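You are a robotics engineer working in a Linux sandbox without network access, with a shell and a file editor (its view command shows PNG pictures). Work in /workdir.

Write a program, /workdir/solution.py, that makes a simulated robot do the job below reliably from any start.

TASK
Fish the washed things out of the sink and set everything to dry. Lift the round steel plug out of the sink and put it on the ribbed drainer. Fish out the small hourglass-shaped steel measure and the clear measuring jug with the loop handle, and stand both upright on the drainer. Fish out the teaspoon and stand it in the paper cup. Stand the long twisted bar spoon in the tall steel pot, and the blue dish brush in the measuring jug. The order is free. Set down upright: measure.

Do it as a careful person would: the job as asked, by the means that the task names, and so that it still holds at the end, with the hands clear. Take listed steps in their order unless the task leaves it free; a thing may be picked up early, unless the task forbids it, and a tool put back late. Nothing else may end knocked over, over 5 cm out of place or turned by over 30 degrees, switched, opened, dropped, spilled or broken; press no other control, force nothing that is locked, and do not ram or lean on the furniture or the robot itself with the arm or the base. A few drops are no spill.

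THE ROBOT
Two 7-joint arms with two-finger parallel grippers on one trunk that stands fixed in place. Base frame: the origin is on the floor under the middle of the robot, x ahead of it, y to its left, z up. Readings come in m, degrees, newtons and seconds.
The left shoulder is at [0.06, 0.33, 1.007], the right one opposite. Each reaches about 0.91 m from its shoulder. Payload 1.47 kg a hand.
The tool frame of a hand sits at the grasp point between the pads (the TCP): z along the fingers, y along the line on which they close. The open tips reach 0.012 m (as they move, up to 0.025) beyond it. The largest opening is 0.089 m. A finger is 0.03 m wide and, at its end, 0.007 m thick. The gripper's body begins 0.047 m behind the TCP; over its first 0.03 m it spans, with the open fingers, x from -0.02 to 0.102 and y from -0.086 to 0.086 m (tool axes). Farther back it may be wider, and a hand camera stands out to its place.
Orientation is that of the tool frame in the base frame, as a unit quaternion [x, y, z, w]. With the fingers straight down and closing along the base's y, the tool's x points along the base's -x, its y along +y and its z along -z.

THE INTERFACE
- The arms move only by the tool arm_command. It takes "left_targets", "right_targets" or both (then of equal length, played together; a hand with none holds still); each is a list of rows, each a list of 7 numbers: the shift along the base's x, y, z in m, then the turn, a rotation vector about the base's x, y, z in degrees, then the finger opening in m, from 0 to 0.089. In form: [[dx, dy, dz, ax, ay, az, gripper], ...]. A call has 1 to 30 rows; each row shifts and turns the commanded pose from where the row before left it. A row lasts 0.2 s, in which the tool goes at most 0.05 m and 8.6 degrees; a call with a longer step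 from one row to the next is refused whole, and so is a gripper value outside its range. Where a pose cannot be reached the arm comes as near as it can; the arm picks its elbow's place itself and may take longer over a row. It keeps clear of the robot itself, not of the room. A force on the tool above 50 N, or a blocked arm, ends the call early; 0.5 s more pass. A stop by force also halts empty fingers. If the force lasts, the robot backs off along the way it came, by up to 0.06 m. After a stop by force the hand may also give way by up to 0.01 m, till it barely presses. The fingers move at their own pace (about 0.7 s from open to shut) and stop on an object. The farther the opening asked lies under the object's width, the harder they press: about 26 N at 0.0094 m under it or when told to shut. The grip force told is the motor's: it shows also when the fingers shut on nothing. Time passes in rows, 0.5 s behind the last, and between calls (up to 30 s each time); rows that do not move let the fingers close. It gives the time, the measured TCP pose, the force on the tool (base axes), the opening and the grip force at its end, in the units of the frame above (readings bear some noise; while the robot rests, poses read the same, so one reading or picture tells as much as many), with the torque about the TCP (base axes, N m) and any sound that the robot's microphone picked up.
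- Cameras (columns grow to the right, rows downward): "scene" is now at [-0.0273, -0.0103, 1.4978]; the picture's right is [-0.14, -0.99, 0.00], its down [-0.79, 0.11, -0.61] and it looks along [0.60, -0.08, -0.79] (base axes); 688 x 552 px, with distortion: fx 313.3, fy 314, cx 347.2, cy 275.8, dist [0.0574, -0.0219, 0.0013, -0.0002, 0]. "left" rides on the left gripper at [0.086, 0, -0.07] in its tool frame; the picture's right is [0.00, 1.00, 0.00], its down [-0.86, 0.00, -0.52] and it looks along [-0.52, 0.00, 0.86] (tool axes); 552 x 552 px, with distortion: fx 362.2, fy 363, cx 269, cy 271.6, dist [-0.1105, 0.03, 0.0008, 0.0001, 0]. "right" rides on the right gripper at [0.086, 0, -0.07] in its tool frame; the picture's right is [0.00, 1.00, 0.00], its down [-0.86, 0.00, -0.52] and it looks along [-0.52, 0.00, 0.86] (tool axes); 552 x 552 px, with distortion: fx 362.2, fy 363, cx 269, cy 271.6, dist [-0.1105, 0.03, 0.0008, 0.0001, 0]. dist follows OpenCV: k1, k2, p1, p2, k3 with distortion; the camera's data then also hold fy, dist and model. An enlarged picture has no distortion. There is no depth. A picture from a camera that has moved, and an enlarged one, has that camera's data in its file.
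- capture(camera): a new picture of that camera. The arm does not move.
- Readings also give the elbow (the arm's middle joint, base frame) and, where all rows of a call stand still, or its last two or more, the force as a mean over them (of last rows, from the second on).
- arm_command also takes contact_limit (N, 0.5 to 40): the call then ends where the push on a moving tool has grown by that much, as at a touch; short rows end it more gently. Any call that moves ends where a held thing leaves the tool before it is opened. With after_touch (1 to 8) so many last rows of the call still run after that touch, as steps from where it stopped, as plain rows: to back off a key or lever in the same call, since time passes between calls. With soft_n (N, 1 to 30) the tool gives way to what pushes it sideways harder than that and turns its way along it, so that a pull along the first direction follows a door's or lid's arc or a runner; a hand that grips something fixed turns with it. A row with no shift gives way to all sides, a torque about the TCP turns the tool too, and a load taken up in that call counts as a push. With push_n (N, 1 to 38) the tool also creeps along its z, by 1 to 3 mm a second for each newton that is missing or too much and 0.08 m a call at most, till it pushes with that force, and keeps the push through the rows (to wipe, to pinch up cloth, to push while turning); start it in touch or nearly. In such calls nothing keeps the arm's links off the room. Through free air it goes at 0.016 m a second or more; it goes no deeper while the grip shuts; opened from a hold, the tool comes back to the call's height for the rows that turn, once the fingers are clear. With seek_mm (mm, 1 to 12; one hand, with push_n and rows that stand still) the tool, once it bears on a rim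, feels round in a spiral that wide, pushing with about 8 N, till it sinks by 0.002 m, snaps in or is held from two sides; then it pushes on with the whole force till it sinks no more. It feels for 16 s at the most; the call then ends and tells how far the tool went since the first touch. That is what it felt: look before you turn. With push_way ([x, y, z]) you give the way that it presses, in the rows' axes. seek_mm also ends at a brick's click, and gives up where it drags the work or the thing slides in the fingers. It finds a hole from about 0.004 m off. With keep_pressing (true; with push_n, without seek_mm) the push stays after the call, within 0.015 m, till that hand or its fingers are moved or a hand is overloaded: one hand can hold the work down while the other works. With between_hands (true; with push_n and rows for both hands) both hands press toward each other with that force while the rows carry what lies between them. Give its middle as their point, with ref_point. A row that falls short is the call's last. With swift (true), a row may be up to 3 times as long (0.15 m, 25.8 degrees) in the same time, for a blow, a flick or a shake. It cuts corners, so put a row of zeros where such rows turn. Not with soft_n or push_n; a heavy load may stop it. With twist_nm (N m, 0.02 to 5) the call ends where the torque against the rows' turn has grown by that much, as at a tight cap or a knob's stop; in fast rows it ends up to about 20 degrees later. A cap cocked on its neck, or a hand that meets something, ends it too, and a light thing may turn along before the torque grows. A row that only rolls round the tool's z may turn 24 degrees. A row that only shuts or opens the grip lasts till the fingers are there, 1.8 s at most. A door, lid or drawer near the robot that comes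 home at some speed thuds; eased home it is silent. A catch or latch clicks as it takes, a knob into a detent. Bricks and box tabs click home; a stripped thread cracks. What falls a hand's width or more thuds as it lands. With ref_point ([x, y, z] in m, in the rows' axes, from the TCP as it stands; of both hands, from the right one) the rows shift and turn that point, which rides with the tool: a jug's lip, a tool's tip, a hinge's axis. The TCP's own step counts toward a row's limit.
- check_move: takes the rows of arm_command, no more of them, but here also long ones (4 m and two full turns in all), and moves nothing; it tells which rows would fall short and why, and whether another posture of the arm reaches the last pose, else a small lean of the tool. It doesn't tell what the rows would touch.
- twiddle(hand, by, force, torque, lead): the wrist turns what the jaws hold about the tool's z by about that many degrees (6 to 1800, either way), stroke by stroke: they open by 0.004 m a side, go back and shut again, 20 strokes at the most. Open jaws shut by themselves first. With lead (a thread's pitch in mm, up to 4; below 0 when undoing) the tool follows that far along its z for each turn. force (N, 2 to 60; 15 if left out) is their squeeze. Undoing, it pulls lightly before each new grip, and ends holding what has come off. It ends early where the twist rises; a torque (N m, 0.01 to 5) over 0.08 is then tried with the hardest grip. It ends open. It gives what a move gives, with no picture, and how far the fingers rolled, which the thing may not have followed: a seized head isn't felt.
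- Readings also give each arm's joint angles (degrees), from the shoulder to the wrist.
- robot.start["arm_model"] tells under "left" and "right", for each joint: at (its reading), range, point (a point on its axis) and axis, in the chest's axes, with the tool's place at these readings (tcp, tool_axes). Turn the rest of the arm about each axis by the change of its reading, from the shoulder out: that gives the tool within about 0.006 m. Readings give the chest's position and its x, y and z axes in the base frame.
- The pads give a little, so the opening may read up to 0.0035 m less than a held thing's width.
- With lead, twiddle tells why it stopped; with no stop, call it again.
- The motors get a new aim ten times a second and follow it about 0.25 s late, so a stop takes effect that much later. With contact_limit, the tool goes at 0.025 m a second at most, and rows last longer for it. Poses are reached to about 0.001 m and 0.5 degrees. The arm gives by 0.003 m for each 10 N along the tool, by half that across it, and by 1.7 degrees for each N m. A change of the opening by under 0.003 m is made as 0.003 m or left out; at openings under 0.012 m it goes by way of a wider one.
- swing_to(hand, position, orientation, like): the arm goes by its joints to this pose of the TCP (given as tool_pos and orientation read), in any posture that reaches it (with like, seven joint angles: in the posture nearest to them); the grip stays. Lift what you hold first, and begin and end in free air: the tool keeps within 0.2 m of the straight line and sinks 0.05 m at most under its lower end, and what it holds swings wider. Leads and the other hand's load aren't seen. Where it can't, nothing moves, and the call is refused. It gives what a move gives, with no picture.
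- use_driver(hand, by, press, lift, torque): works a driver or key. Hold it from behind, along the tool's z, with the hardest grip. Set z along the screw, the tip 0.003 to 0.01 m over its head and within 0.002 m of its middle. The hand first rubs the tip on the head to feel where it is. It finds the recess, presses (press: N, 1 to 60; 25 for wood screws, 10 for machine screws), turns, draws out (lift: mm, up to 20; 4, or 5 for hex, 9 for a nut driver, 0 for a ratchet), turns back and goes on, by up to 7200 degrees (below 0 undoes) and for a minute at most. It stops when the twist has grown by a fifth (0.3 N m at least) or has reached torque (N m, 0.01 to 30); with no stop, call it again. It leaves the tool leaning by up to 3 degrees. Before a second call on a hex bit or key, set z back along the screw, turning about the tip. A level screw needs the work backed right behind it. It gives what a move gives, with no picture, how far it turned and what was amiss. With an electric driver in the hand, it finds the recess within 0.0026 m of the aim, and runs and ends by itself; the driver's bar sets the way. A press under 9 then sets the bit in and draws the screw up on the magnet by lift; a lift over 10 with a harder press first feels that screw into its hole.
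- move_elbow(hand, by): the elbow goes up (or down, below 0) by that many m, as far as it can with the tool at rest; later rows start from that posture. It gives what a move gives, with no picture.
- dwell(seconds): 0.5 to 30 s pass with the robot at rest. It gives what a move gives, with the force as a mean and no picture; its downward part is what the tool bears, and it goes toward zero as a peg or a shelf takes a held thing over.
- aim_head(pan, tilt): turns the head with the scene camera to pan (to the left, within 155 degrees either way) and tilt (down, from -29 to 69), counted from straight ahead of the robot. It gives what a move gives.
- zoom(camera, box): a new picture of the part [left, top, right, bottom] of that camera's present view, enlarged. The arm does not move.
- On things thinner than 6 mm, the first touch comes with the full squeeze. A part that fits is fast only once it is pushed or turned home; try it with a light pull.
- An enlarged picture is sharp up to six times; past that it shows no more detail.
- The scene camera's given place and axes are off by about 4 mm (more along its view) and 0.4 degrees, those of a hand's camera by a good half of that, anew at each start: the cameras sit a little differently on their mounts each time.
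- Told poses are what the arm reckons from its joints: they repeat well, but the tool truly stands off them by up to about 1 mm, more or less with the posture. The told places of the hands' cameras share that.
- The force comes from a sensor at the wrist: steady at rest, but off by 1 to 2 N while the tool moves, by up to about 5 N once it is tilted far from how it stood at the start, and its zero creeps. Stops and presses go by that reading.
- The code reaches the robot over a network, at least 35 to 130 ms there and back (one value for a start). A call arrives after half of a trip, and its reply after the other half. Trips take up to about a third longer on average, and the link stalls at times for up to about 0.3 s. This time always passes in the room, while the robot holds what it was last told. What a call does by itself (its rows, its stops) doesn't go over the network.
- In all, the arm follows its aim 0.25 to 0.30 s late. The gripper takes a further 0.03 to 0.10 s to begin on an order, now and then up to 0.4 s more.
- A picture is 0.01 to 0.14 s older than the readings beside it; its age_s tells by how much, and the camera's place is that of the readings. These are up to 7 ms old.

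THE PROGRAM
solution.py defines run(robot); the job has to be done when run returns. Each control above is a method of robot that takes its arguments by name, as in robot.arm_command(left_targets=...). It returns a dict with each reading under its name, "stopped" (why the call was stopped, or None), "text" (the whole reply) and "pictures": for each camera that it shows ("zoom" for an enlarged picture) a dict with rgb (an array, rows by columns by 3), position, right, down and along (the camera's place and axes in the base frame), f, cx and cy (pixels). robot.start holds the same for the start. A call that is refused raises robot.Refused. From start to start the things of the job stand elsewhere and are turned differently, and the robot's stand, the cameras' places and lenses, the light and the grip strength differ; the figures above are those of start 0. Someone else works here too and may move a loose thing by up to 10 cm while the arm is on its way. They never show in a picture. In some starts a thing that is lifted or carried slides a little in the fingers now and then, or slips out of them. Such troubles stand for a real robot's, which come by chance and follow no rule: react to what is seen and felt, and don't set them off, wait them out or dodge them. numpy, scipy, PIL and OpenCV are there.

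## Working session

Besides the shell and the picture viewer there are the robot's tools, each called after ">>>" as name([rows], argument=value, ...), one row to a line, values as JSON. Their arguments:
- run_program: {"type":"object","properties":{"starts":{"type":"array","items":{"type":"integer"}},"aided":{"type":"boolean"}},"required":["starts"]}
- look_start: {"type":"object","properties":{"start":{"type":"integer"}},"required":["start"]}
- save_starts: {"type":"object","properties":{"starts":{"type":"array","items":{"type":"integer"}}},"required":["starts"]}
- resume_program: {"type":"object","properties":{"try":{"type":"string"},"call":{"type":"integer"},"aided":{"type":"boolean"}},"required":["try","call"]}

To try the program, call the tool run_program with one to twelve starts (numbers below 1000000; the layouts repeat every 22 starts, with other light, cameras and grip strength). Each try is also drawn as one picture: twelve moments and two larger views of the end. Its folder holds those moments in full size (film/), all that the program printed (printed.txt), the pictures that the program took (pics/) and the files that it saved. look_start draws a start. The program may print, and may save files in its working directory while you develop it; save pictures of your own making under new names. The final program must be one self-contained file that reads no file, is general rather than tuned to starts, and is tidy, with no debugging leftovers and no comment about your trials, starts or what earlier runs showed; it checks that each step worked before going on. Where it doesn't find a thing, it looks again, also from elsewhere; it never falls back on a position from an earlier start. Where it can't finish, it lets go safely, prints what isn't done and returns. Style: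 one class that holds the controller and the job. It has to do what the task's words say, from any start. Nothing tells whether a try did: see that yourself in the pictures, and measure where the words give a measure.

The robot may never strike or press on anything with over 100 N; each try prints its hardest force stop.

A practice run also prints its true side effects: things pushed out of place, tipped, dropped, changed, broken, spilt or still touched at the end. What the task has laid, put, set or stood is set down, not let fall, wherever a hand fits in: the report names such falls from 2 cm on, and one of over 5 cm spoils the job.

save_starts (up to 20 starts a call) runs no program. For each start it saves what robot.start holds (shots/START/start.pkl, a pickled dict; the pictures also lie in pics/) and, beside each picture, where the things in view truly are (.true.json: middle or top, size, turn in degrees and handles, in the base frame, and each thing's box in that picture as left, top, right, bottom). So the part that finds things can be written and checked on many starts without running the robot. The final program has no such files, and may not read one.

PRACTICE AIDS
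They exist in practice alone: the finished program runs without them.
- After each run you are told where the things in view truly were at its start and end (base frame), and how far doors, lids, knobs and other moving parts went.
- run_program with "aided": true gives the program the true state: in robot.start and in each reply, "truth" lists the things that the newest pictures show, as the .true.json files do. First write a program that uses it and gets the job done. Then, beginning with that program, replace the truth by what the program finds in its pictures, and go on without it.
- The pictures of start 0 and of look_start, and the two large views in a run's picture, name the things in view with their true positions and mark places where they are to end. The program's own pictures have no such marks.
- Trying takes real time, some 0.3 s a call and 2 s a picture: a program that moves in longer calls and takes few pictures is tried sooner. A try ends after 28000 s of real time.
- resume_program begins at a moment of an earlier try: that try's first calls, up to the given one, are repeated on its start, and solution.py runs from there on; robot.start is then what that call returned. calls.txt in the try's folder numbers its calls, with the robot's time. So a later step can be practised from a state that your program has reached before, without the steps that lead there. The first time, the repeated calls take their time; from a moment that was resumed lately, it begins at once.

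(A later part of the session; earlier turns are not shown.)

```bash
cd /workdir && cat src/e_*.py
```

```text
class SinkJob:
    """The controller of the robot and the job that it does. A step that goes wrong raises RuntimeError."""

    def __init__(self, robot):
        self.robot = robot
        self.state = robot.start
        self.random = np.random.default_rng(1)
        self.arms = {hand: self.arm_model(hand) for hand in HANDS}
        self.opening = {hand: OPEN for hand in HANDS}
        self.load = {hand: None for hand in HANDS}
        self.way_back = {hand: None for hand in HANDS}
        self.mounts = {camera: frame() for camera in CAMERAS}
        self.head = self.sink = self.move = None
        self.looked_over, self.stalls = False, 0
        self.things, self.unsure, self.trusted, self.dropped = {}, set(SHAPES), set(), set()
        self.misses = {name: [] for name in SHAPES}
        self.first_views, self.taken_from, self.left_at = {}, {}, {}
        self.tries, self.laid_aside = Counter(), Counter()

    # ---------------------------------------------------------------- readings

    def call(self, control, **arguments):
        try:
            reply = getattr(self.robot, control)(**arguments)
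        except self.robot.Refused as refusal:
            raise RuntimeError(f'{control} was refused: {refusal}') from refusal
        self.state = {**self.state, **reply}
        return reply

    def joints(self, hand):
        return np.radians(self.state[hand + '_joint angles'])

    def tool(self, hand):
        return frame(Rotation.from_quat(self.state[hand + '_orientation']).as_matrix(), self.state[hand + '_tool_pos'])

    def width(self, hand):
        return self.state[hand + '_grip_width']

    def short_of(self, hand, goal):
        return norm((goal - self.tool(hand))[:3, 3])

    def held(self):
        return next((load[0] for load in self.load.values() if load), None)

    # -------------------------------------------------------------- kinematics

    def arm_model(self, hand):
        """Joint axes, tool pose and covering balls of an arm with all joints at zero."""
        told = self.state['arm_model'][hand]
        chest = frame(np.transpose(self.state['chest axes']), self.state['chest position'])
        arm = {'point': carry(chest, np.array(told['point'])), 'axis': unit(np.array(told['axis']) @ chest[:3, :3].T)}
        links = self.link_poses(arm, -np.radians([told['at']]))[0]
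        axes = Rotation.from_matrix(np.transpose(told['tool_axes'])).as_matrix()
        arm = {'point': carry(links, arm['point'])[range(7), range(7)],
               'axis': np.einsum('jab,jb->ja', links[:, :3, :3], arm['axis']),
               'tool': links[6] @ chest @ frame(axes, told['tcp']), 'range': np.radians(told['range']).T}
        arm['side'] = np.sign(arm['axis'][0, 2])
        arm['balls'] = arm['point'][0] + ARM_BALLS[:, 1:4] * (1, arm['side'], 1)
        return arm

    @staticmethod
    def link_poses(arm, q):
        cross = np.cross(np.eye(3), arm['axis'][:, None])
        axes = np.eye(3) + np.sin(q)[..., None, None] * cross + (1 - np.cos(q))[..., None, None] * (cross @ cross)
        links = frame(axes, arm['point'] - np.einsum('njab,jb->nja', axes, arm['point']))
        for j in range(1, 7):
            links[:, j] = links[:, j - 1] @ links[:, j]
        return links

    def tool_at(self, hand, q):
        return self.link_poses(self.arms[hand], np.atleast_2d(q))[:, 6] @ self.arms[hand]['tool']

    def solve(self, hand, goals, q, rounds, ease=np.ones(7)):
        """Damped least-squares steps from postures q towards tool poses; gives postures and whether they do."""
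        arm, scale = self.arms[hand], np.array([1, 1, 1, 0.3, 0.3, 0.3])
        low, high = arm['range']
        for step in range(rounds + 1):
            links = self.link_poses(arm, q)
            tools = links[:, 6] @ arm['tool']
            miss = np.concatenate(gap(tools, goals), 1) * scale
            if step == rounds:
                break
            axes = np.einsum('njab,jb->nja', links[:, :, :3, :3], arm['axis'])
            points = np.einsum('njab,jb->nja', links[:, :, :3, :3], arm['point']) + links[:, :, :3, 3]
            rates = np.concatenate([np.cross(axes, tools[:, None, :3, 3] - points), axes], 2) * scale * ease[:, None]
            normal = rates.transpose(0, 2, 1) @ rates + (2e-5 + 0.05 * norm(miss) ** 2)[:, None, None] * np.eye(6)
            change = (rates @ np.linalg.solve(normal, miss[..., None]))[..., 0] * ease
            q = q + change * np.minimum(1, 0.6 / np.maximum(np.abs(change).max(1, keepdims=True), 1e-9))
            q[:, 1::2] = np.clip(q[:, 1::2], low[1::2], high[1::2])
            q[:, ::2] = (q[:, ::2] + np.pi) % (2 * np.pi) - np.pi
        within = np.all((q > low + 0.2) & (q < high - 0.2), 1) & (q[:, 3] > 0.54)
        return q, within & (norm(miss) < 0.001)

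    def wrists(self, hand, tools):
        """About where the wrist stands from the shoulder at these tool poses."""
        return tools[:, :3, 3] - 0.247 * tools[:, :3, 2] - self.arms[hand]['point'][0]

    def postures(self, hand, goals):
        """Postures that reach the tool poses, elbow up or to a side, with the index of the pose for each."""
        arm, wrist = self.arms[hand], self.wrists(hand, goals)
        index, elbow = grid(np.flatnonzero(norm(wrist) < 0.72), (0, -0.7, 0.7))
        bearing = arm['side'] * np.arctan2(wrist[index, 1], wrist[index, 0])
        q = np.tile(np.radians([0, 15, 0, 85, 0, 60, 0.0]), (len(index), 1))
        q[:, 0], q[:, 2] = bearing - elbow, elbow
        if not len(index):
            return q, index
        q, good = self.solve(hand, goals[index], q, 16, np.array([1, 1, 0.3, 1, 1, 1, 1]))
        good &= np.abs(q[:, 0]) < 1.9
        return q[good], index[good]

    @staticmethod
    def strain(q):
        """How awkward postures are: twisted, stretched or near the ends of the joints."""
        beyond = np.maximum(np.abs(np.degrees(q) - (0, 0, 0, 97, 0, 70, 0)) - (70, 70, 45, 50, 80, 60, 125), 0)
        return ((beyond / (40, 30, 60, 11, 60, 40, 30)) ** 2).sum(1) + 0.1 * q[:, 2] ** 2 + 0.05 * q[:, 4] ** 2

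    # --------------------------------------------------------------- clearance

    def room_distance(self, points):
        """Distance from points to the sink unit, the wall, the taps and whatever stands beside the unit."""
        if self.sink is None:
            return np.minimum(corner(0.16 - points[..., 0], points[..., 2] - 1.06), 0.72 - points[..., 0])
        p = (points - self.sink[:3, 3]) @ self.sink[:3, :3]
        x, y, z = p[..., 0], p[..., 1], p[..., 2]
        slope = 0.02 * np.clip(z - FLOOR, 0, DECK - FLOOR)
        before = FRONT - x
        in_basin = np.maximum(slope - outside_box(p[..., :2] - BASIN_MIDDLE, BASIN_HALF, 0.05), before)
        in_recess = np.maximum(0.006 - outside_box(p[..., :2], DRAINER_HALF, 0.02), in_basin)
        layers = [corner(before, z - FLOOR), corner(in_basin, z - DRAINER), corner(in_recess - 0.001, z - DECK)]
        beside = corner(np.maximum(0.62 - np.abs(y + 0.25), FRONT + 0.1 - x), z - 1.2)
        counter = corner(np.maximum(y + 0.81, FRONT - 0.1 - x), z - 0.94)
        return np.minimum.reduce([*layers, beside, counter, BACK - x, cone_distance(p, TAPS)])

    def robot_balls(self, hand, q, opening=None, load=None):
        """Balls of the arm, the gripper's body, the fingers and a load, in this order."""
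        arm = self.arms[hand]
        links = self.link_poses(arm, np.atleast_2d(q))
        own = links[:, ARM_BALLS[:, 0].astype(int)]
        places = np.einsum('nmab,mb->nma', own[..., :3, :3], arm['balls']) + own[..., :3, 3]
        tools = links[:, 6] @ arm['tool']
        riding = np.vstack([BODY_BALLS, finger_balls(self.opening[hand] if opening is None else opening)])
        places, radii = [places, carry(tools, riding[:, :3])], [ARM_BALLS[:, 4], riding[:, 3]]
        if load:
            places.append(carry(tools @ load[1], BALLS[load[0]][:, :3]))
            radii.append(BALLS[load[0]][:, 3])
        return np.concatenate(places, 1), np.concatenate(radii)

    def clearance(self, hand, q, opening=None, load=None, near=None, alone=False):
        """The least gap to anything in each posture; a load also has to stay over the sink unit.

        With near (a thing's name, or True) the working end, which is the load or else the
        fingers, may touch that thing and the ground. With alone, the other arm is left out.
        """
        if len(q) > 500:
            return np.concatenate([self.clearance(hand, half, opening, load, near, alone)
                                   for half in np.array_split(q, 2)])
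        places, radii = self.robot_balls(hand, q, opening, load)
        body, fingers = len(ARM_BALLS), len(ARM_BALLS) + len(BODY_BALLS)
        free_end = len(radii) - len(BALLS[load[0]]) if load else fingers
        raised = places.copy()
        if near:
            raised[:, fingers:, 2] += 0.03
        if self.sink is not None and not self.things:
            raised[..., 2] -= 0.16
        least = (self.room_distance(raised[:, UPPER_ARM:]) - radii[UPPER_ARM:]).min(1)
        if load:
            weight = carry(np.linalg.inv(self.sink), places[:, free_end:].mean(1))
            least = np.minimum(least, -0.01 - outside_box(weight[:, :2] - UNIT_MIDDLE, UNIT_HALF, 0))
        for name, pose in self.things.items():
            if name not in (load and load[0], self.held()):
                reach = slice(SHOULDER, free_end if name == near else None)
                local = (places[:, reach] - pose[:3, 3]) @ pose[:3, :3]
                distance = cone_distance(local, SHAPES[name])
                if name in HOLLOWS:
                    distance = np.maximum(distance, -cone_distance(local, HOLLOWS[name]))
                least = np.minimum(least, (distance - radii[reach]).min(1))
        other = self.other(hand)
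        other_places, other_radii = self.robot_balls(other, PARKED if alone else self.joints(other),
                                                     load=self.load[other])

        def part(first, last=None):
            return places[:, first:last], radii[first:last]

        return np.minimum.reduce([least, ball_gaps(*part(body), *part(0, FOREARM + 2)) + 0.01,
                                  ball_gaps(*part(WRIST, body), *part(0, UPPER_ARM + 2)),
                                  ball_gaps(*part(UPPER_ARM), HEAD_BALLS[:, :3], HEAD_BALLS[:, 3]),
                                  ball_gaps(*part(UPPER_ARM), other_places, other_radii) - 0.02])

    @staticmethod
    def other(hand):
        return HANDS[1 - HANDS.index(hand)]

    def along_line(self, hand, q, goals, **how):
        """Follows straight tool paths from postures q; gives the end postures and the least gap on each."""
        start = self.tool_at(hand, q)
        shift, spin = gap(start, goals)
        steps = 1 + int(max(norm(shift).max() / 0.025, norm(spin).max() / 0.12))
        least = np.full(len(q), np.inf)
        for t in np.arange(1, steps + 1) / steps:
            before = q
            q, good = self.solve(hand, frame(turn(spin * t) @ start[:, :3, :3], start[:, :3, 3] + shift * t), q, 3)
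            good &= np.abs(q - before).max(1) < 0.35
            least = np.minimum(least, np.where(good, self.clearance(hand, q, **how), -1))
        return q, least

    # ------------------------------------------------------------------ motion

    def route(self, hand, start, goal, margin):
        """Postures that lead from start to goal with the margin kept: two random trees, then short cuts."""
        load = self.load[hand]
        ends = np.array([start, goal])
        at_ends = self.clearance(hand, ends, load=load) - 0.002
        lever = np.array([0.7, 0.7, 0.5, 0.6, 0.3, 0.35, 0.2])

        def free_part(a, b):
            q = a + (b - a) * np.linspace(0, 1, 2 + int(np.abs(b - a) @ lever / 0.025))[1:, None]
            away = norm((q[:, None] - ends) * lever)
            need = (np.where(away < 0.1, at_ends, np.maximum(at_ends, -0.008)) + 0.08 * away).min(1)
            return q[np.cumprod(self.clearance(hand, q, load=load) >= np.minimum(need, margin)).astype(bool)], len(q)

        def free(a, b):
            part, whole = free_part(a, b)
            return len(part) == whole

        def grow(tree, target):
            parent = np.argmin(norm((np.array([node for node, _ in tree]) - target) * lever))
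            part, whole = free_part(tree[parent][0], target)
            if len(part) == whole or len(part) > 2:
                tree.append((part[-1 if len(part) == whole else -2], parent))
            return len(part) == whole

        def branch(tree):
            nodes, index = [], len(tree) - 1
            while index is not None:
                nodes.append(tree[index][0])
                index = tree[index][1]
            return nodes

        if free(start, goal):
            return [goal]
        trees = [(start, None)], [(goal, None)]
        low, high = self.arms[hand]['range']
        for count in range(400):
            target = start + (goal - start) * self.random.random() + self.random.normal(0, 0.25 + count / 600, 7)
            target[[1, 3]] -= 0.2 * self.random.random(2)
            target = np.clip(target, np.maximum(low + 0.25, (-2, -2, -2, 0.4, -3, -3, -3)), high - 0.25)
            grow(trees[count % 2], target)
            if grow(trees[1 - count % 2], trees[count % 2][-1][0]):
                break
        else:
            return None
        path = branch(trees[0])[::-1] + branch(trees[1])[1:]
        for _ in range(3):
            path = [q for a, b in zip(path, path[1:]) for q in np.linspace(a, b, 4, endpoint=False)] + [goal]
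            kept = [0]
            while kept[-1] < len(path) - 1:
                kept.append(next((j for j in range(len(path) - 1, kept[-1] + 1, -1) if free(path[kept[-1]], path[j])),
                                 kept[-1] + 1))
            path = [path[j] for j in kept]
        return path[1:]

    def swing(self, hand, goal):
        """Takes the arm through free air to a posture."""
        path = next(filter(None, (self.route(hand, self.joints(hand), goal, margin)
                                  for margin in (0.045, 0.028, 0.015))), None)
        if path is None:
            raise RuntimeError(f'no free way for the {hand} arm')
        while path:
            if self.swing_leg(hand, path[0]):
                path.pop(0)

    def swing_leg(self, hand, goal):
        """Swings as far towards a posture as the tool's way stays nearly straight; tells if it is there."""
        start = self.joints(hand)
        for parts in (1, 2, 3, 5, 8):
            q = np.linspace(start, start + (goal - start) / parts, 12)
            tools = self.tool_at(hand, q)
            way = tools[:, :3, 3]
            winding = norm(way - np.linspace(way[0], way[-1], 12)).max() > 0.08
            sinking = way[:, 2].min() < min(way[0, 2], way[-1, 2]) - 0.025
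            whirling = self.load[hand] and np.abs(q[-1] - start).max() > 1.35
            if parts < 8 and (winding or sinking or whirling):
                continue
            try:
                reply = self.robot.swing_to(hand=hand, position=way[-1].tolist(), like=np.degrees(q[-1]).tolist(),
                                            orientation=Rotation.from_matrix(tools[-1, :3, :3]).as_quat().tolist())
            except self.robot.Refused:
                continue
            self.state = {**self.state, **reply}
            if reply['stopped']:
                raise RuntimeError(f"the {hand} arm stopped: {reply['stopped']}")
            return parts == 1
        raise RuntimeError(f'the {hand} arm will not swing there')

    def glide(self, hand, goal, step=0.025, touch=None):
        """Moves the tool straight to a pose; with touch (newtons) it stops at a contact and tells so."""
        shift, spin = gap(self.tool(hand), goal)
        count = 1 + int(max(norm(shift) / step, norm(spin) / 0.08))
        row = [*map(float, shift / count), *map(float, np.degrees(spin) / count), self.opening[hand]]
        for first in range(0, count, 30):
            rows = {hand + '_targets': [row] * min(30, count - first)}
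            reply = self.call('arm_command', **rows, **({'contact_limit': touch} if touch else {}))
            if reply['stopped']:
                if touch and 'as much as was asked' in reply['stopped']:
                    return True
                raise RuntimeError(f"the {hand} arm stopped: {reply['stopped']}")
        if self.short_of(hand, goal) > 0.01:
            raise RuntimeError(f'the {hand} arm fell short')
        return False

    def set_fingers(self, hand, opening):
        self.opening[hand] = float(opening)
        self.call('arm_command', **{hand + '_targets': [[0, 0, 0, 0, 0, 0, self.opening[hand]]] * 2})

    def park(self, hand):
        if norm(self.tool(hand)[:3, 3] - self.tool_at(hand, PARKED)[0, :3, 3]) > 0.02:
            self.swing(hand, PARKED)
```

```bash
cd /workdir && cat src/h_*.py
```

```text
    # ---------------------------------------------------------------- planning

    def ground(self, place):
        """Height of the surface under a place."""
        local = (place - self.sink[:3, 3]) @ self.sink[:3, :3]
        return FLOOR if outside_box(local[:2] - BASIN_MIDDLE, BASIN_HALF, 0.05) < 0.01 else DRAINER

    def stands_in(self, name, poses):
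        """Whether a long thing at each of the poses stands in its holder."""
        body = SHAPES[HOLDER[name]][0]
        places = carry(np.linalg.inv(self.things[HOLDER[name]]) @ poses, BALLS[name][:, :3])
        within = (cone_distance(places, [body]) < 0.004) | (places[..., 2] > body[1][2] - 0.004)
        return within.all(-1) & (np.abs((places[..., 2] - BALLS[name][:, 3]).min(-1) - 0.006) < 0.013)

    def settled(self, name):
        """Whether a thing is where it is to end."""
        if name not in self.things or name == self.held():
            return False
        if name in HOLDER:
            return self.settled(HOLDER[name]) and self.stands_in(name, self.things[name])
        local = np.linalg.inv(self.sink) @ self.things[name]
        on_drainer = outside_box(local[:2, 3], DRAINER_HALF, 0.03) < -SHAPES[name][0][2]
        return name not in ORDER or on_drainer and name not in self.dropped and (name == 'plug' or local[2, 2] > 0.9)

    def jaws(self, name):
        """How wide a thing is where it is gripped as it last lay, and how wide the fingers open for it."""
        return JAWS[looks(name, self.things[name])]

    @staticmethod
    def low_grips(axes, spots, level, width):
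        """Tool poses that put the lowest corner of the shut fingers on a level, with the pads round the spots."""
        reach, half = finger_reach(width), width / 2 + 0.005
        corners = np.array([(x, y, reach - 0.002) for x in (-0.013, 0.013) for y in (-half, half)])
        side = -0.011 * np.clip(axes[:, 2, 0] / 0.06, -1, 1)
        places = spots - axes[:, :, 0] * side[:, None] - axes[:, :, 2] * (reach - 0.004)
        places[:, 2] = level + 0.002 - (corners @ axes[:, 2].T).min(0)
        return frame(axes, places)

    @staticmethod
    def pinches(sites, tilt, flip, depth):
        """Tool poses that close along the y of the sites, tilted about it and so far along the fingers."""
        axes = about(Y, tilt) @ DOWN @ about(Z, flip)
        return sites @ frame(axes, depth[:, None] * axes[:, :, 2])

    def handle_grips(self, name, pose, any_way):
        along = (-0.012, -0.03, 0.005) if any_way and name == 'teaspoon' else HANDLES[name]
        tilts = (-30, -15, -4, 15, 30) if any_way else (-18, -4, 15, 30, 42, 52)
        x, tilt, roll, flip = grid(along, tilts, (0, -10, 10, -20, 20), (0, 180))
        most = {'teaspoon': 10 * (x > -0.02), 'bar spoon': 0, 'brush': 10 + 10 * any_way}[name]
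        x, tilt, roll, flip = (values[np.abs(roll) <= most] for values in (x, tilt, roll, flip))
        spine = np.array([end for cone in SHAPES[name][:2] for end in cone[:2]])
        axes = heading(pose[:3, :3] @ (spine[1] - spine[0])) @ about(X, roll) @ about(Y, -tilt) @ DOWN @ about(Z, flip)
        spots = carry(pose, np.stack([x, 0 * x, np.interp(x, spine[:, 0], spine[:, 2])], 1))
        level = np.maximum(self.ground(pose[:3, 3]) + (0.002 if name == 'brush' else 0), spots[:, 2] - 0.013)
        # The teaspoon's handle lies so low at its end that only fingers pointing towards the bowl get a firm hold.
        shallow = (name == 'teaspoon') & (tilt < 0) & (x < 0)
        leaning = np.abs(tilt) / 45 if any_way else ((tilt - 30) / (16 if name == 'teaspoon' else 60)) ** 2
        price = (roll / 8) ** 2 + leaning + 1.5 * shallow + 20 * np.abs(x - along[0])
        return self.low_grips(axes, spots, level, JAWS[name][0]), price

    def jug_grips(self, pose):
        """Grips on the jug's rim and, where it lies on its side, on its handle."""
        round_rim, tilt, flip, depth = grid([a * s for a in (45, 65, 90, 110, 130) for s in (-1, 1)],
                                            (0, -20, 20, -35, 35, -48, 48), (0, 180), (0.016, 0.004))
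        wall = frame(Rotation.from_euler('xz', (-3.6, -90), True).as_matrix(), (0.056, 0, 0.145))
        grips = pose @ self.pinches(frame(about(Z, round_rim)) @ wall, tilt, flip, depth)
        price = (tilt / 35) ** 2 + 2 * (np.abs(tilt) > 35) + 80 * (0.016 - depth)
        price += 0.3 * ((np.abs(round_rim) - 80) / 45) ** 2
        if pose[2, 2] > 0.5:
            return grips, price
        tilt, flip, height = grid((55, 65, 80, 95, 110), (0, 180), (0.06, 0.075))
        sites = pose @ frame(about(Z, np.array(90.0)), np.outer(height, Z) + 0.0945 * X)
        axes = self.pinches(sites, tilt * np.sign(pose[2, 1]), flip, 0 * tilt)[:, :3, :3]
        level = np.maximum(self.ground(pose[:3, 3]) + 0.005, sites[:, 2, 3] - 0.014)
        return np.r_[grips, self.low_grips(axes, sites[:, :3, 3], level, 0.009)], np.r_[price, tilt / 100]

    def grips(self, name, any_way=False):
        """Tool poses that grip a thing, and what speaks against each."""
        pose, kind = self.things[name], looks(name, self.things[name])
        if name in HOLDER:
            return self.handle_grips(name, pose, any_way)
        if name == 'jug':
            return self.jug_grips(pose)
        if kind == name:
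            bearing, tilt, flip, depth = grid(range(0, 180, 30), (0, -15, 15, -30, 30, -42, 42), (0, 180),
                                              (0,) if name == 'plug' else (0.006, -0.002, -0.01))
            grips = self.pinches(frame(about(Z, bearing), pose[:3, 3] + 0.088 * Z), tilt, flip, depth)
            if name == 'plug':
                return self.low_grips(grips[:, :3, :3], pose[:3, 3], pose[2, 3] + 0.012, 0.018), (tilt / 25) ** 2
            return grips, (tilt / 35) ** 2 + 80 * (0.006 - depth)
        tilt, roll, flip = grid((0, -15, 15, -30, 30, -42, 42), (0, -10, 10, -20, 20), (0, 180))
        middle = pose[:3, 3] + (0.036 if name == 'measure' else 0.004) * pose[:3, 2]
        grips = self.pinches(frame(heading(pose[:3, 2]) @ about(X, roll), middle), tilt, flip, 0 * tilt)
        reach = finger_reach(JAWS[kind][0])
        grips = shifted(grips, (0.009 - reach) * grips[:, :3, 2])
        tips = carry(grips, finger_balls(JAWS[kind][1])[:4, :3])[..., 2].min(1) - 0.005
        sunk = np.maximum(self.ground(middle) + 0.002 - tips, 0)
        price = np.where(sunk > 0.005, np.inf, 150 * sunk + (tilt / 50) ** 2 + (roll / 15) ** 2)
        return shifted(grips, sunk[:, None] * Z), price

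    @staticmethod
    def tightness(room):
        """What speaks against so little room."""
        price = 1.5 * (np.maximum(0.03 - room, 0) / 0.02) ** 2 + 1000 * np.maximum(0.005 - room, 0)
        return np.where(room < 0.001, np.inf, price)

    def picks(self, name, hand, grips, price, opening):
        """Ways for a hand to come to the grips, best first: cost, posture before the approach, and which grip."""
        q, index = self.postures(hand, grips)
        if not len(q):
            return []
        room = self.clearance(hand, q, opening, near=name, alone=True)
        cost = price[index] + self.strain(q)
        best = cheapest(cost + self.tightness(room), 80)
        if not len(best):
            return []
        q, index, room, cost = q[best], index[best], room[best], cost[best]
        there = grips[index]
        before, on_way = self.along_line(hand, q, shifted(there, -0.09 * there[:, :3, 2]), opening=opening,
                                         near=name, alone=True)
        _, on_lift = self.along_line(hand, q, shifted(there, 0.05 * Z), opening=min(opening, self.jaws(name)[0]),
                                     near=name, alone=True)
        waiting = self.clearance(hand, before, opening, alone=True)
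        cost += self.tightness(np.minimum.reduce([room, on_way, on_lift, waiting])) + 0.5 * self.strain(before)
        return [(cost[i], before[i], index[i]) for i in cheapest(cost)]

    def spacings(self, name, poses, level):
        """How far a thing at each of the poses keeps from each other thing on its level, seen from above."""
        places = carry(poses, BALLS[name][:, :3])[..., :2]
        return {other: ball_gaps(places, BALLS[name][:, 3], carry(pose, BALLS[other][:, :3])[:, :2], BALLS[other][:, 3])
                for other, pose in self.things.items() if other != name and self.ground(pose[:3, 3]) == level}

    def edge_gaps(self, name, poses, level):
        """How far a thing at each of the poses keeps from the edge of a level."""
        middle, half = (BASIN_MIDDLE, BASIN_HALF) if level == FLOOR else (np.zeros(2), DRAINER_HALF)
        places = carry(np.linalg.inv(self.sink) @ poses, BALLS[name][:, :3])[..., :2]
        return (-outside_box(places - middle, half, 0.03) - BALLS[name][:, 3]).min(1)

    def crowding(self, name, poses, level):
        """What speaks against each of the poses for a thing on a level: edges, the drain and other things near it."""
        inside = self.edge_gaps(name, poses, level)
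        off_drain = norm(carry(np.linalg.inv(self.sink) @ poses, BALLS[name][:, :3])[..., :2] - DRAIN).min(1)
        price = np.where(inside < 0.025, np.inf, 20 * np.maximum(0.06 - inside, 0))
        price += np.interp(off_drain, (0.045, 0.06, 0.09), (8, 0.6, 0))
        for other, apart in self.spacings(name, poses, level).items():
            wanted = 0.2 if other in self.unsure else 0.09 if self.settled(CONTENT.get(other, other)) else 0.13
            price += np.where(apart < 0.025, np.inf, (np.maximum(wanted - apart, 0) / 0.06) ** 2)
        return price

    def attitude(self, name):
        """The way of resting on a level that is nearest to how a thing last lay."""
        return max(RESTS[name], key=lambda rest: rest[2, :3] @ self.things[name][2, :3])

    @contextmanager
    def out_of_the_way(self, name, attitude):
        """Plans as if a thing rested in an attitude on the drainer's level, but far off."""
        pose, self.things[name] = self.things[name], shifted(self.middle(DRAINER) @ attitude, 9 * X)
        try:
            yield self.things[name]
        finally:
            self.things[name] = pose

    def free_spots(self, name, attitude, level):
        """Poses for a thing on free parts of the drainer or the basin's floor, and what speaks against each."""
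        x, y, bearing = grid(np.arange(-0.2, 0.21, 0.025), np.arange(-0.175, 0.18, 0.025), range(0, 360, 30))
        poses = self.middle(level) @ frame(about(Z, bearing), np.stack([x, y, 0 * x], 1)) @ attitude
        along_ribs = (name in SPOONS and level == DRAINER) * np.sin(np.radians(bearing)) ** 4
        price = self.crowding(name, poses, level) + 1.5 * along_ribs
        return poses[np.isfinite(price)], price[np.isfinite(price)]

    def leaning_places(self, name):
        """Poses for a long thing in its holder, foot to one side and shaft near the rim on the other."""
        holder = HOLDER[name]
        (_, _, bottom), _, narrow, _ = HOLLOWS[holder][0]
        (_, _, top), wide = SHAPES[holder][0][1], SHAPES[holder][0][3] - 0.003
        balls = BALLS[name]
        bearing, spin, play, short = grid(range(0, 360, 30), range(0, 360, 45), (0.007, 0.013, 0.019),
                                          (0, 0.008) if name == 'teaspoon' else (0,))
        lean = np.full(len(spin), 20.0)
        for _ in range(4):
            axes = about(Y, 90 + lean) @ about(X, spin)
            places = balls[:, :3] @ axes.transpose(0, 2, 1)
            rise = bottom + short - (places[..., 2] - balls[:, 3]).min(1)
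            height = places[..., 2] + rise[:, None]
            foot, at_rim = height < 0.05, np.exp(-((height - top) / 0.02) ** 2)
            middle = (places[..., 1] * foot).sum(1) / foot.sum(1)
            radius = narrow + (wide - narrow) * height / top - play[:, None] - balls[:, 3]
            chord = np.sqrt(np.maximum(radius ** 2 - (places[..., 1] - middle[:, None]) ** 2, 0))
            shift = np.where(foot, -chord - places[..., 0], -1).max(1)
            spare = ((chord - places[..., 0] - shift[:, None]) * at_rim).sum(1) / at_rim.sum(1)
            lean = lean + np.degrees(spare / top) * 0.8
        poses = frame(about(Z, bearing), self.things[holder][:3, 3]) @ frame(axes, np.stack([shift, -middle, rise], 1))
        return poses, 50 * (play - 0.007) + 50 * short

    def destinations(self, name):
        """Where a thing may end: poses, their price, the shift to over each, and what it may touch there."""
        if name not in HOLDER:
            poses, price = self.free_spots(name, self.attitude(name) if name == 'plug' else frame(), DRAINER)
            return poses, price, np.tile(0.06 * Z, (len(poses), 1)), True
        (poses, price), holder = self.leaning_places(name), HOLDER[name]
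        foot = carry(poses, BALLS[name][np.argmax(BALLS[name][:, 0]), None, :3])[:, 0]
        rise = (self.things[holder][:3, 3] - foot) * (0.7, 0.7, 0) + (SHAPES[holder][0][1][2] + 0.03) * Z
        return poses, price, rise, holder

    def onward_spots(self, name, attitude):
        """Free spots on both levels for a thing in an attitude, priced with the move on from there to its end."""
        poses, price = map(np.concatenate, zip(*(self.free_spots(name, attitude, level) for level in (DRAINER, FLOOR))))
        best = cheapest(price + 2 * self.random.random(len(price)), 500)
        poses, price, onward = poses[best], price[best], price[best] + 20
        with self.out_of_the_way(name, attitude) as pose:
            (grips, flaws), destinations = self.grips(name), self.destinations(name)
            for hand, i in product(HANDS, cheapest(flaws + 0.3 * self.random.random(len(flaws)), 10)):
                grip = np.linalg.inv(pose) @ grips[i]
                for putting, *_ in self.puts(name, hand, grip, destinations)[:1]:
                    for cost, _, spot in self.picks(name, hand, poses @ grip, price, self.jaws(name)[1]):
                        onward[spot] = min(onward[spot], cost + flaws[i] + putting)
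        return poses, onward

    def stopovers(self, name):
        """Like destinations, for laying a thing down where a better grip can take it on."""
        tipped = name in ('jug', 'measure') and self.things[name][2, 2] < 0.5
        attitudes = [self.attitude(name)] + ([frame()] if tipped else [])
        poses, price = map(np.concatenate, zip(*(self.onward_spots(name, attitude) for attitude in attitudes)))
        return poses, price, np.tile(0.06 * Z, (len(poses), 1)), True

    def puts(self, name, hand, grip, places):
        """Ways to put a gripped thing on one of the places, best first.

        Each gives its cost, the posture over the place, and the thing's pose there and at the place.
        """
        (poses, price, rise, near), load, width = places, (name, np.linalg.inv(grip)), self.jaws(name)[0]
        tools = poses @ grip
        stretch = np.maximum(np.abs(norm(self.wrists(hand, tools)) - 0.48) - 0.14, 0)
        likely = cheapest(price + (stretch / 0.05) ** 2 + 0.5 * self.random.random(len(price)), 300)
        q, index = self.postures(hand, tools[likely])
        if not len(q):
            return []
        index = likely[index]
        room = self.clearance(hand, q, width + 0.012, load, near, alone=True)
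        cost = price[index] + self.strain(q)
        best = cheapest(cost + self.tightness(room), 40)
        if not len(best):
            return []
        q, index, room, cost = q[best], index[best], room[best], cost[best]
        there = tools[index]
        above, on_way = self.along_line(hand, q, shifted(there, rise[index]), opening=width, load=load,
                                        near=near, alone=True)
        out, leaving = self.along_line(hand, q, self.way_out(name, there), opening=width + 0.016, near=name, alone=True)
        waiting = self.clearance(hand, above, width, load, alone=True)
        cost += self.tightness(np.minimum.reduce([room, on_way, leaving, waiting + 0.005]))
        cost += 0.5 * np.maximum(self.strain(above), self.strain(out))
        if near in self.things:
            (arms, radii), points = self.robot_balls(hand, above), carry(self.things[near], BALLS[near][:, :3])
            cost += [2 * self.blocked(HEAD_BALLS[0, :3], points, (arm, radii)).mean() ** 2 for arm in arms]
        return [(cost[i], above[i], shifted(poses[index[i]], rise[index[i]]), poses[index[i]]) for i in cheapest(cost)]

    @staticmethod
    def way_out(name, tools):
        return shifted(tools, -0.07 * tools[..., :3, 2] + (0.015 if name in HOLDER else 0) * Z)

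    def plan(self, name, aim):
        """The cheapest way to move a thing to its end or to a stopover."""
        places = self.destinations(name) if aim == 'end' else self.stopovers(name)
        grips, price = self.grips(name, aim != 'end')
        misses = self.missed(name, self.things[name])
        price = price + 3 * (aim != 'end') + misses * self.random.uniform(6, 7, len(price))
        best, telling = Move(np.inf, name, aim), [2] if name in ROUND else [0, 1, 2]
        for hand in HANDS:
            tried = []
            for cost, before, index in self.picks(name, hand, grips, price, self.jaws(name)[1]):
                grip = np.linalg.inv(self.things[name]) @ grips[index]
                if cost >= best.cost or len(tried) == 10:
                    break
                if all(norm((grip - other)[telling, :3]).max() > 0.15 for other in tried):
                    tried.append(grip)
                    for putting, *_ in self.puts(name, hand, grip, places)[:1]:
                        if cost + putting < best.cost:
                            best = Move(cost + putting, name, aim, hand, before, grip)
        return best

    def drags(self, name, shifts):
        """For each shift, the cheapest move that drags a lying thing by it."""
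        pose, (point, height) = self.things[name], DRAGS[name]
        level, spot = self.ground(pose[:3, 3]), carry(pose, np.array([point]))[0]
        bearing, tilt = grid(range(0, 360, 15), (-42, -30, -15, 15, 30, 42))
        touches = self.low_grips(about(Z, bearing) @ about(Y, tilt) @ DOWN, spot, spot[2] + height, 0)
        price = 8 + np.minimum(0.5 * self.crowding(name, shifted(pose, shifts), level), 6)
        from_edge = min(0.02, self.edge_gaps(name, pose[None], level)[0] - 0.002)
        for share in (0.2, 0.4, 0.6, 0.8, 1):
            poses = shifted(pose, share * shifts)
            price[self.edge_gaps(name, poses, level) < from_edge] = np.inf
            for other, apart in self.spacings(name, poses, level).items():
                price[apart < min(0.015, self.spacings(name, pose, level)[other] - 0.002)] = np.inf
        moves, how = [Move(np.inf, name, 'drag')] * len(shifts), {'opening': 0, 'near': name, 'alone': True}
        for hand in HANDS:
            for cost, before, index in self.picks(name, hand, touches, (tilt / 45) ** 2, 0)[:4]:
                touch = touches[index]
                q, _ = self.along_line(hand, before[None], touch[None], **how)
                _, room = self.along_line(hand, np.tile(q, (len(shifts), 1)), shifted(touch, shifts), **how)
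                for i, total in enumerate(cost + price + self.tightness(room)):
                    if total < moves[i].cost:
                        moves[i] = Move(total, name, 'drag', hand, before, np.linalg.inv(pose) @ touch, shifts[i])
        return moves

    def plan_drag(self, name):
        """The cheapest way to draw a lying thing to where it can be gripped, or else just into the open."""
        bearing, length = grid(range(0, 360, 15), (0.05, 0.08, 0.11))
        shifts = about(Z, bearing)[:, :, 0] * length[:, None]
        moves, (grips, flaws) = self.drags(name, shifts), self.grips(name, True)
        costs = np.array([move.cost for move in moves]) + 20 * (0.11 - length)
        index, grip = grid(cheapest(costs, 30), cheapest(flaws + 2 * self.random.random(len(flaws)), 100))
        onward, grips, price = costs + 15, shifted(grips[grip], shifts[index]), costs[index] + flaws[grip]
        with self.out_of_the_way(name, self.attitude(name)):
            for hand in HANDS:
                for cost, _, i in self.picks(name, hand, grips, price, self.jaws(name)[1]):
                    onward[index[i]] = min(onward[index[i]], cost)
        return moves[onward.argmin()]._replace(cost=onward.min())

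    def next_move(self, names):
        """The first easy move among the things, or else the cheapest of all."""
        moves = []
        for aim, worth_it, easy in (('end', 0, 5), ('stopover', 7, 9), ('drag', 12, 0)):
            for name in names:
                hard = all(move.cost > worth_it for move in moves if move.name == name)
                lying = name in HOLDER or name in DRAGS and self.things[name][2, 2] < 0.5
                if aim == 'end' or hard and self.laid_aside[name] < 4 and (aim != 'drag' or lying):
                    moves.append(self.plan_drag(name) if aim == 'drag' else self.plan(name, aim))
                    if moves[-1].cost < easy:
                        return moves[-1]
        return min(moves, key=lambda move: move.cost)
```

```bash
cd /workdir && cat src/j_*.py src/f_*.py
```

```text
    # ---------------------------------------------------------------- handling

    def feel_down(self, hand, goal, beyond):
        """Goes to just over a pose, then down till it touches, at most so far beyond; tells if it touched."""
        if self.glide(hand, shifted(goal, 0.006 * Z), step=0.005, touch=5):
            return True
        return self.glide(hand, shifted(goal, -beyond * Z), step=0.001, touch=3)

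    def reach(self, move, opening):
        """Brings the fingers down to a thing, making sure on the way that it is still there."""
        name, hand = move.name, move.hand
        self.park(self.other(hand))
        self.set_fingers(hand, opening)
        self.swing(hand, move.before)
        self.way_back[hand], place = self.tool(hand), self.things[name][:3, 3]
        self.check(self.glance(hand, place), [name], place, 0.006)
        goal = self.things[name] @ move.grip
        self.glide(hand, shifted(goal, -0.035 * goal[:3, 2]), step=0.015)
        self.check(self.glance(hand, place), [name], leeway=0.006)
        goal = self.things[name] @ move.grip
        self.unsure.add(name)
        self.misses[name].append(self.things[name])
        feel = name in SPOONS or move.aim == 'drag'
        touched = self.feel_down(hand, goal, 0.004) if feel else self.glide(hand, goal, step=0.005, touch=5)
        if touched and self.short_of(hand, goal) > (0.015 if move.aim == 'drag' else 0.009):
            raise RuntimeError(f'the fingers met something before the {name}')
        return goal

    def holds(self, hand, name):
        return self.width(hand) > 0.0015 and abs(self.width(hand) - self.jaws(name)[0]) < 0.012

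    def take(self, move):
        name, hand = move.name, move.hand
        goal = self.reach(move, self.jaws(name)[1])
        if name in SPOONS and (self.tool(hand) - goal)[2, 3] > 0.0018:  # One finger stands on something beside it.
            self.set_fingers(hand, self.jaws(name)[0] + 0.008)
            self.glide(hand, shifted(goal, -0.002 * Z), step=0.001, touch=3)
        self.set_fingers(hand, 0)
        tool = self.tool(hand)
        if not self.holds(hand, name) or self.glide(hand, shifted(tool, 0.015 * Z), step=0.005, touch=20):
            self.set_fingers(hand, self.jaws(name)[1])
            raise RuntimeError(f'the grip missed the {name}')
        self.unsure.remove(name)
        self.misses[name].clear()
        self.taken_from.setdefault(name, self.things[name][:3, 3])
        self.load[hand], self.move, self.stalls = (name, np.linalg.inv(tool) @ self.things[name]), move, 0
        self.way_back[hand] = shifted(tool, 0.05 * Z)
        self.glide(hand, self.way_back[hand], step=0.01)
        self.way_back[hand] = None

    def drag(self, move):
        """Draws a thing out into the open with a finger tip pressed on it."""
        self.reach(move, 0)
        rows = [[0] * 7] * 2 + [[*map(float, move.shift / 15), 0, 0, 0, 0]] * 15
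        self.way_back[move.hand] = shifted(self.tool(move.hand), move.shift + 0.04 * Z)
        self.call('arm_command', **{move.hand + '_targets': rows}, push_n=3, push_way=[0, 0, -1])
        self.laid_aside[move.name] += 1
        self.misses[move.name].pop()
        self.back_off(move.hand)

    def inspect_load(self, hand, views):
        """Sees how the load sits in the fingers, with the other hand too if need be; gives how far it has slid."""
        (name, held), tool = self.load[hand], self.tool(hand)
        if not self.holds(hand, name):
            raise RuntimeError(f'the {name} is no longer in the fingers')
        if name == 'teaspoon' and self.width(hand) < 0.005:  # It has rolled onto its edge and shows too little.
            return 0
        views, believed = self.past_ribs(name, views), tool @ held
        pose, score = follow(views, name, believed, IN_FINGERS, self.random, tool)
        if score < SHOWN or displacement(name, pose, believed) > 0.012:
            views += self.past_ribs(name, self.side_view(hand, believed[:3, 3]))
            pose, score = follow(views, name, believed, IN_FINGERS, self.random, tool)
        if score < SHOWN and name == 'jug':  # Hanging by its rim, it can swing far.
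            pose, score = follow(views, name, believed, 2 * IN_FINGERS, self.random, tool, wary=False)
        if score > SHOWN:
            self.load[hand] = name, np.linalg.inv(tool) @ pose
        return displacement(name, self.load[hand][1], held)

    def choose_put(self, hand):
        """The best way to put the load down, and whether that is where it is to end."""
        name, grip = self.load[hand][0], np.linalg.inv(self.load[hand][1])
        final = self.move.aim == 'end' and not self.unsure and self.stalls < 3
        options = final and self.puts(name, hand, grip, self.destinations(name))
        if not options:
            final, options = False, self.puts(name, hand, grip, self.stopovers(name))
        if not options:
            raise RuntimeError(f'there is no place for the {name} with this grip')
        return options[0], final

    def put(self, hand):
        """Sets the load down where it is to go, or else where it can be taken up anew."""
        name = self.held()
        self.park(self.other(hand))
        for _ in range(3):
            (_, above, hover, pose), final = self.choose_put(hand)
            holder = [HOLDER[name]] if final and name in HOLDER else []
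            self.swing(hand, above)
            views, before = self.glance(hand, pose[:3, 3]), dict(self.things)
            if holder and not in_sight(views, *holder, self.things[HOLDER[name]]):
                views += self.side_view(hand, self.things[HOLDER[name]][:3, 3] + 0.1 * Z)
            slid = self.inspect_load(hand, views)
            self.check(views, holder, pose[:3, 3])
            if slid < 0.008:
                break
        rise = (hover - pose)[:3, 3]
        pose = shifted(pose, sum((self.things[other] - before[other])[:3, 3] for other in holder))
        goal = pose @ np.linalg.inv(self.load[hand][1])
        self.way_back[hand] = shifted(goal, rise)
        self.glide(hand, self.way_back[hand], step=0.01)
        if not self.glide(hand, shifted(goal, 0.2 * rise), step=0.01, touch=5):
            self.feel_down(hand, goal, 0.002 if holder == ['cup'] else 0.012)
        if self.short_of(hand, goal) > 0.03:
            self.unsure.update(holder)
            raise RuntimeError(f'the {name} met something on its way down')
        self.things[name], self.left_at[name], self.load[hand], self.looked_over = pose, pose[:3, 3], None, False
        self.trusted.discard(name)
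        self.dropped.discard(name)
        self.laid_aside[name] += not final
        self.way_back[hand] = self.way_out(name, self.tool(hand))
        self.set_fingers(hand, min(self.jaws(name)[0] + 0.018, OPEN))
        self.glide(hand, self.way_back[hand], step=0.01)
        self.way_back[hand] = self.tool(hand)
        self.check(self.glance(hand, pose[:3, 3]), holder + [name])
        self.way_back[hand] = None

    def back_off(self, hand):
        """Takes a hand from among the things, the way it came and then upwards."""
        if self.way_back[hand] is None:
            return
        goal, self.way_back[hand] = self.way_back[hand], None
        self.glide(hand, goal, step=0.01, touch=12)
        if not self.load[hand]:
            goals = shifted(self.tool(hand), np.outer((0.16, 0.1, 0.05), Z))
            _, room = self.along_line(hand, np.tile(self.joints(hand), (3, 1)), goals)
            if room.max() > 0.01:
                self.glide(hand, goals[np.argmax(room > 0.01)])

    # ----------------------------------------------------------------- the job

    def unload(self, hand):
        """Notes that a hand's load has left it without having been set down."""
        name, held = self.load[hand]
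        place = self.left_at[name] = (self.tool(hand) @ held)[:3, 3]
        self.things[name], self.load[hand] = frame(place=(*place[:2], self.ground(place))), None
        self.unsure.add(name)
        self.dropped.add(name)
        self.trusted.clear()
        if self.way_back[hand] is None:
            self.way_back[hand] = self.tool(hand)

    def recover(self):
        """Notes a lost load and takes the hands clear."""
        self.call('dwell', seconds=1)
        for hand in HANDS:
            if self.load[hand] and not self.holds(hand, self.load[hand][0]):
                self.unload(hand)
            self.back_off(hand)

    def step(self):
        """Does what is due next; tells whether there was anything to do."""
        due = [name for name in ORDER if name in self.things and not self.settled(name) and self.tries[name] < 10
               and (name not in HOLDER or self.settled(HOLDER[name]))]
        if self.held():
            self.stalls += 1
            (self.put if self.stalls < 6 else self.let_go)(self.move.hand)
        elif self.unsure:
            self.search()
        elif due:
            move = self.next_move(due)
            self.tries[move.name] += 1
            if not np.isfinite(move.cost):
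                self.unsure.update(due)
                self.tries.update(due * 2)
                raise RuntimeError('no way to take up: ' + ', '.join(due))
            (self.drag if move.aim == 'drag' else self.take)(move)
        elif not self.looked_over:
            self.looked_over = True
            self.unsure = set(SHAPES) - set(self.things)
            self.check(self.survey(DRAINER, SURVEY_WAYS[0][:1]), list(filter(self.settled, SHAPES)))
        else:
            return False
        return True

    def let_go(self, hand):
        """Lowers a load till it touches, opens the fingers and parks the arm."""
        if self.load[hand]:
            tool = self.tool(hand)
            self.glide(hand, shifted(tool, (self.ground(tool[:3, 3]) - tool[2, 3]) * Z), touch=3)
            self.set_fingers(hand, min(self.width(hand) + 0.02, OPEN))
            self.way_back[hand] = tool
            self.unload(hand)
        self.back_off(hand)
        self.park(hand)

    def attempt(self, action, *arguments):
        """Gives what an action gives, or None after telling what went wrong."""
        try:
            return action(*arguments)
        except (RuntimeError, LookupError, ValueError) as setback:
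            print('setback:', setback)
            return None

    def run(self):
        self.attempt(self.find_sink)
        for _ in range(80 * (self.sink is not None)):
            outcome = self.attempt(self.step)
            if outcome is None:
                self.attempt(self.recover)
            elif not outcome:
                break
        for hand in HANDS:
            self.attempt(self.let_go, hand)
        left = [name for name in ORDER if name in self.unsure or not self.settled(name)]
        print('not done: ' + ', '.join(left) if left else 'everything is set to dry')


def run(robot):
    SinkJob(robot).run()

    # ----------------------------------------------------------------- looking

    def blocked(self, eye, points, balls):
        """Whether the balls hide each of the points from an eye."""
        places, radii = balls
        rays = points - eye
        along = np.clip((rays @ (places - eye).T) / (rays * rays).sum(1)[:, None], 0, 1)
        return (norm(eye + along[..., None] * rays[:, None] - places) < radii).any(1)

    def vantage(self, target, distance, way, hands=HANDS):
        """Takes a free hand to where its camera sees the target from about that distance and way."""
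        lean, bearing, roll, share = grid((0, 14, 28), range(0, 360, 60), range(0, 360, 45), (1, 0.8))
        keep = (lean > 0) | (bearing == 0)
        lean, bearing, roll, share = lean[keep], bearing[keep], roll[keep], share[keep]
        base = Rotation.align_vectors([-unit(np.array(way, float))], [Z])[0].as_matrix()
        sight = base @ about(Z, bearing) @ about(Y, lean) @ about(Z, roll - bearing)
        eyes = target - (distance * share)[:, None] * sight[:, :, 2]
        axes = sight @ about(X, np.array(-7.0)) @ CAMERA_AXES.T
        goals = frame(axes, eyes - axes @ CAMERA_PLACE)
        rays = eyes[:, None] + (target - eyes)[:, None] * np.linspace(0, 0.85, 12)[:, None]
        price = (lean / 20) ** 2 + 4 * (1 - share) + 150 * np.maximum(0.03 - self.room_distance(rays)[:, :9].min(1), 0)
        for name, pose in self.things.items():
            if norm((pose[:3, 3] - target)[:2]) > 0.03:
                price += 3 * (cone_distance((rays - pose[:3, 3]) @ pose[:3, :3], SHAPES[name]).min(1) < 0.02)
        options = []
        for hand in hands:
            q, index = self.postures(hand, goals)
            if self.load[hand] or not len(q):
                continue
            other = self.other(hand)
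            room = self.clearance(hand, q, OPEN, alone=not self.load[other])
            cost = price[index] + self.strain(q) + 0.25 * norm(q - self.joints(hand)) + 40 * np.maximum(0.06 - room, 0)
            if self.load[other]:
                places, radii = self.robot_balls(other, self.joints(other))
                count = len(ARM_BALLS) + len(BODY_BALLS)
                cost += 5 * self.blocked(target, eyes[index], (places[0, :count], radii[:count] + 0.01))
            options += [(cost[i], hand, q[i]) for i in np.argsort(cost + 100 * (room < 0.03))[:3] if room[i] >= 0.03]
        for _, hand, q in sorted(options, key=lambda option: option[0]):
            try:
                if not self.load[self.other(hand)]:
                    self.park(self.other(hand))
                if self.opening[hand] < OPEN:
                    self.set_fingers(hand, OPEN)
                self.swing(hand, q)
                return hand
            except RuntimeError as setback:
                print('looking from elsewhere:', setback)
        return None
```

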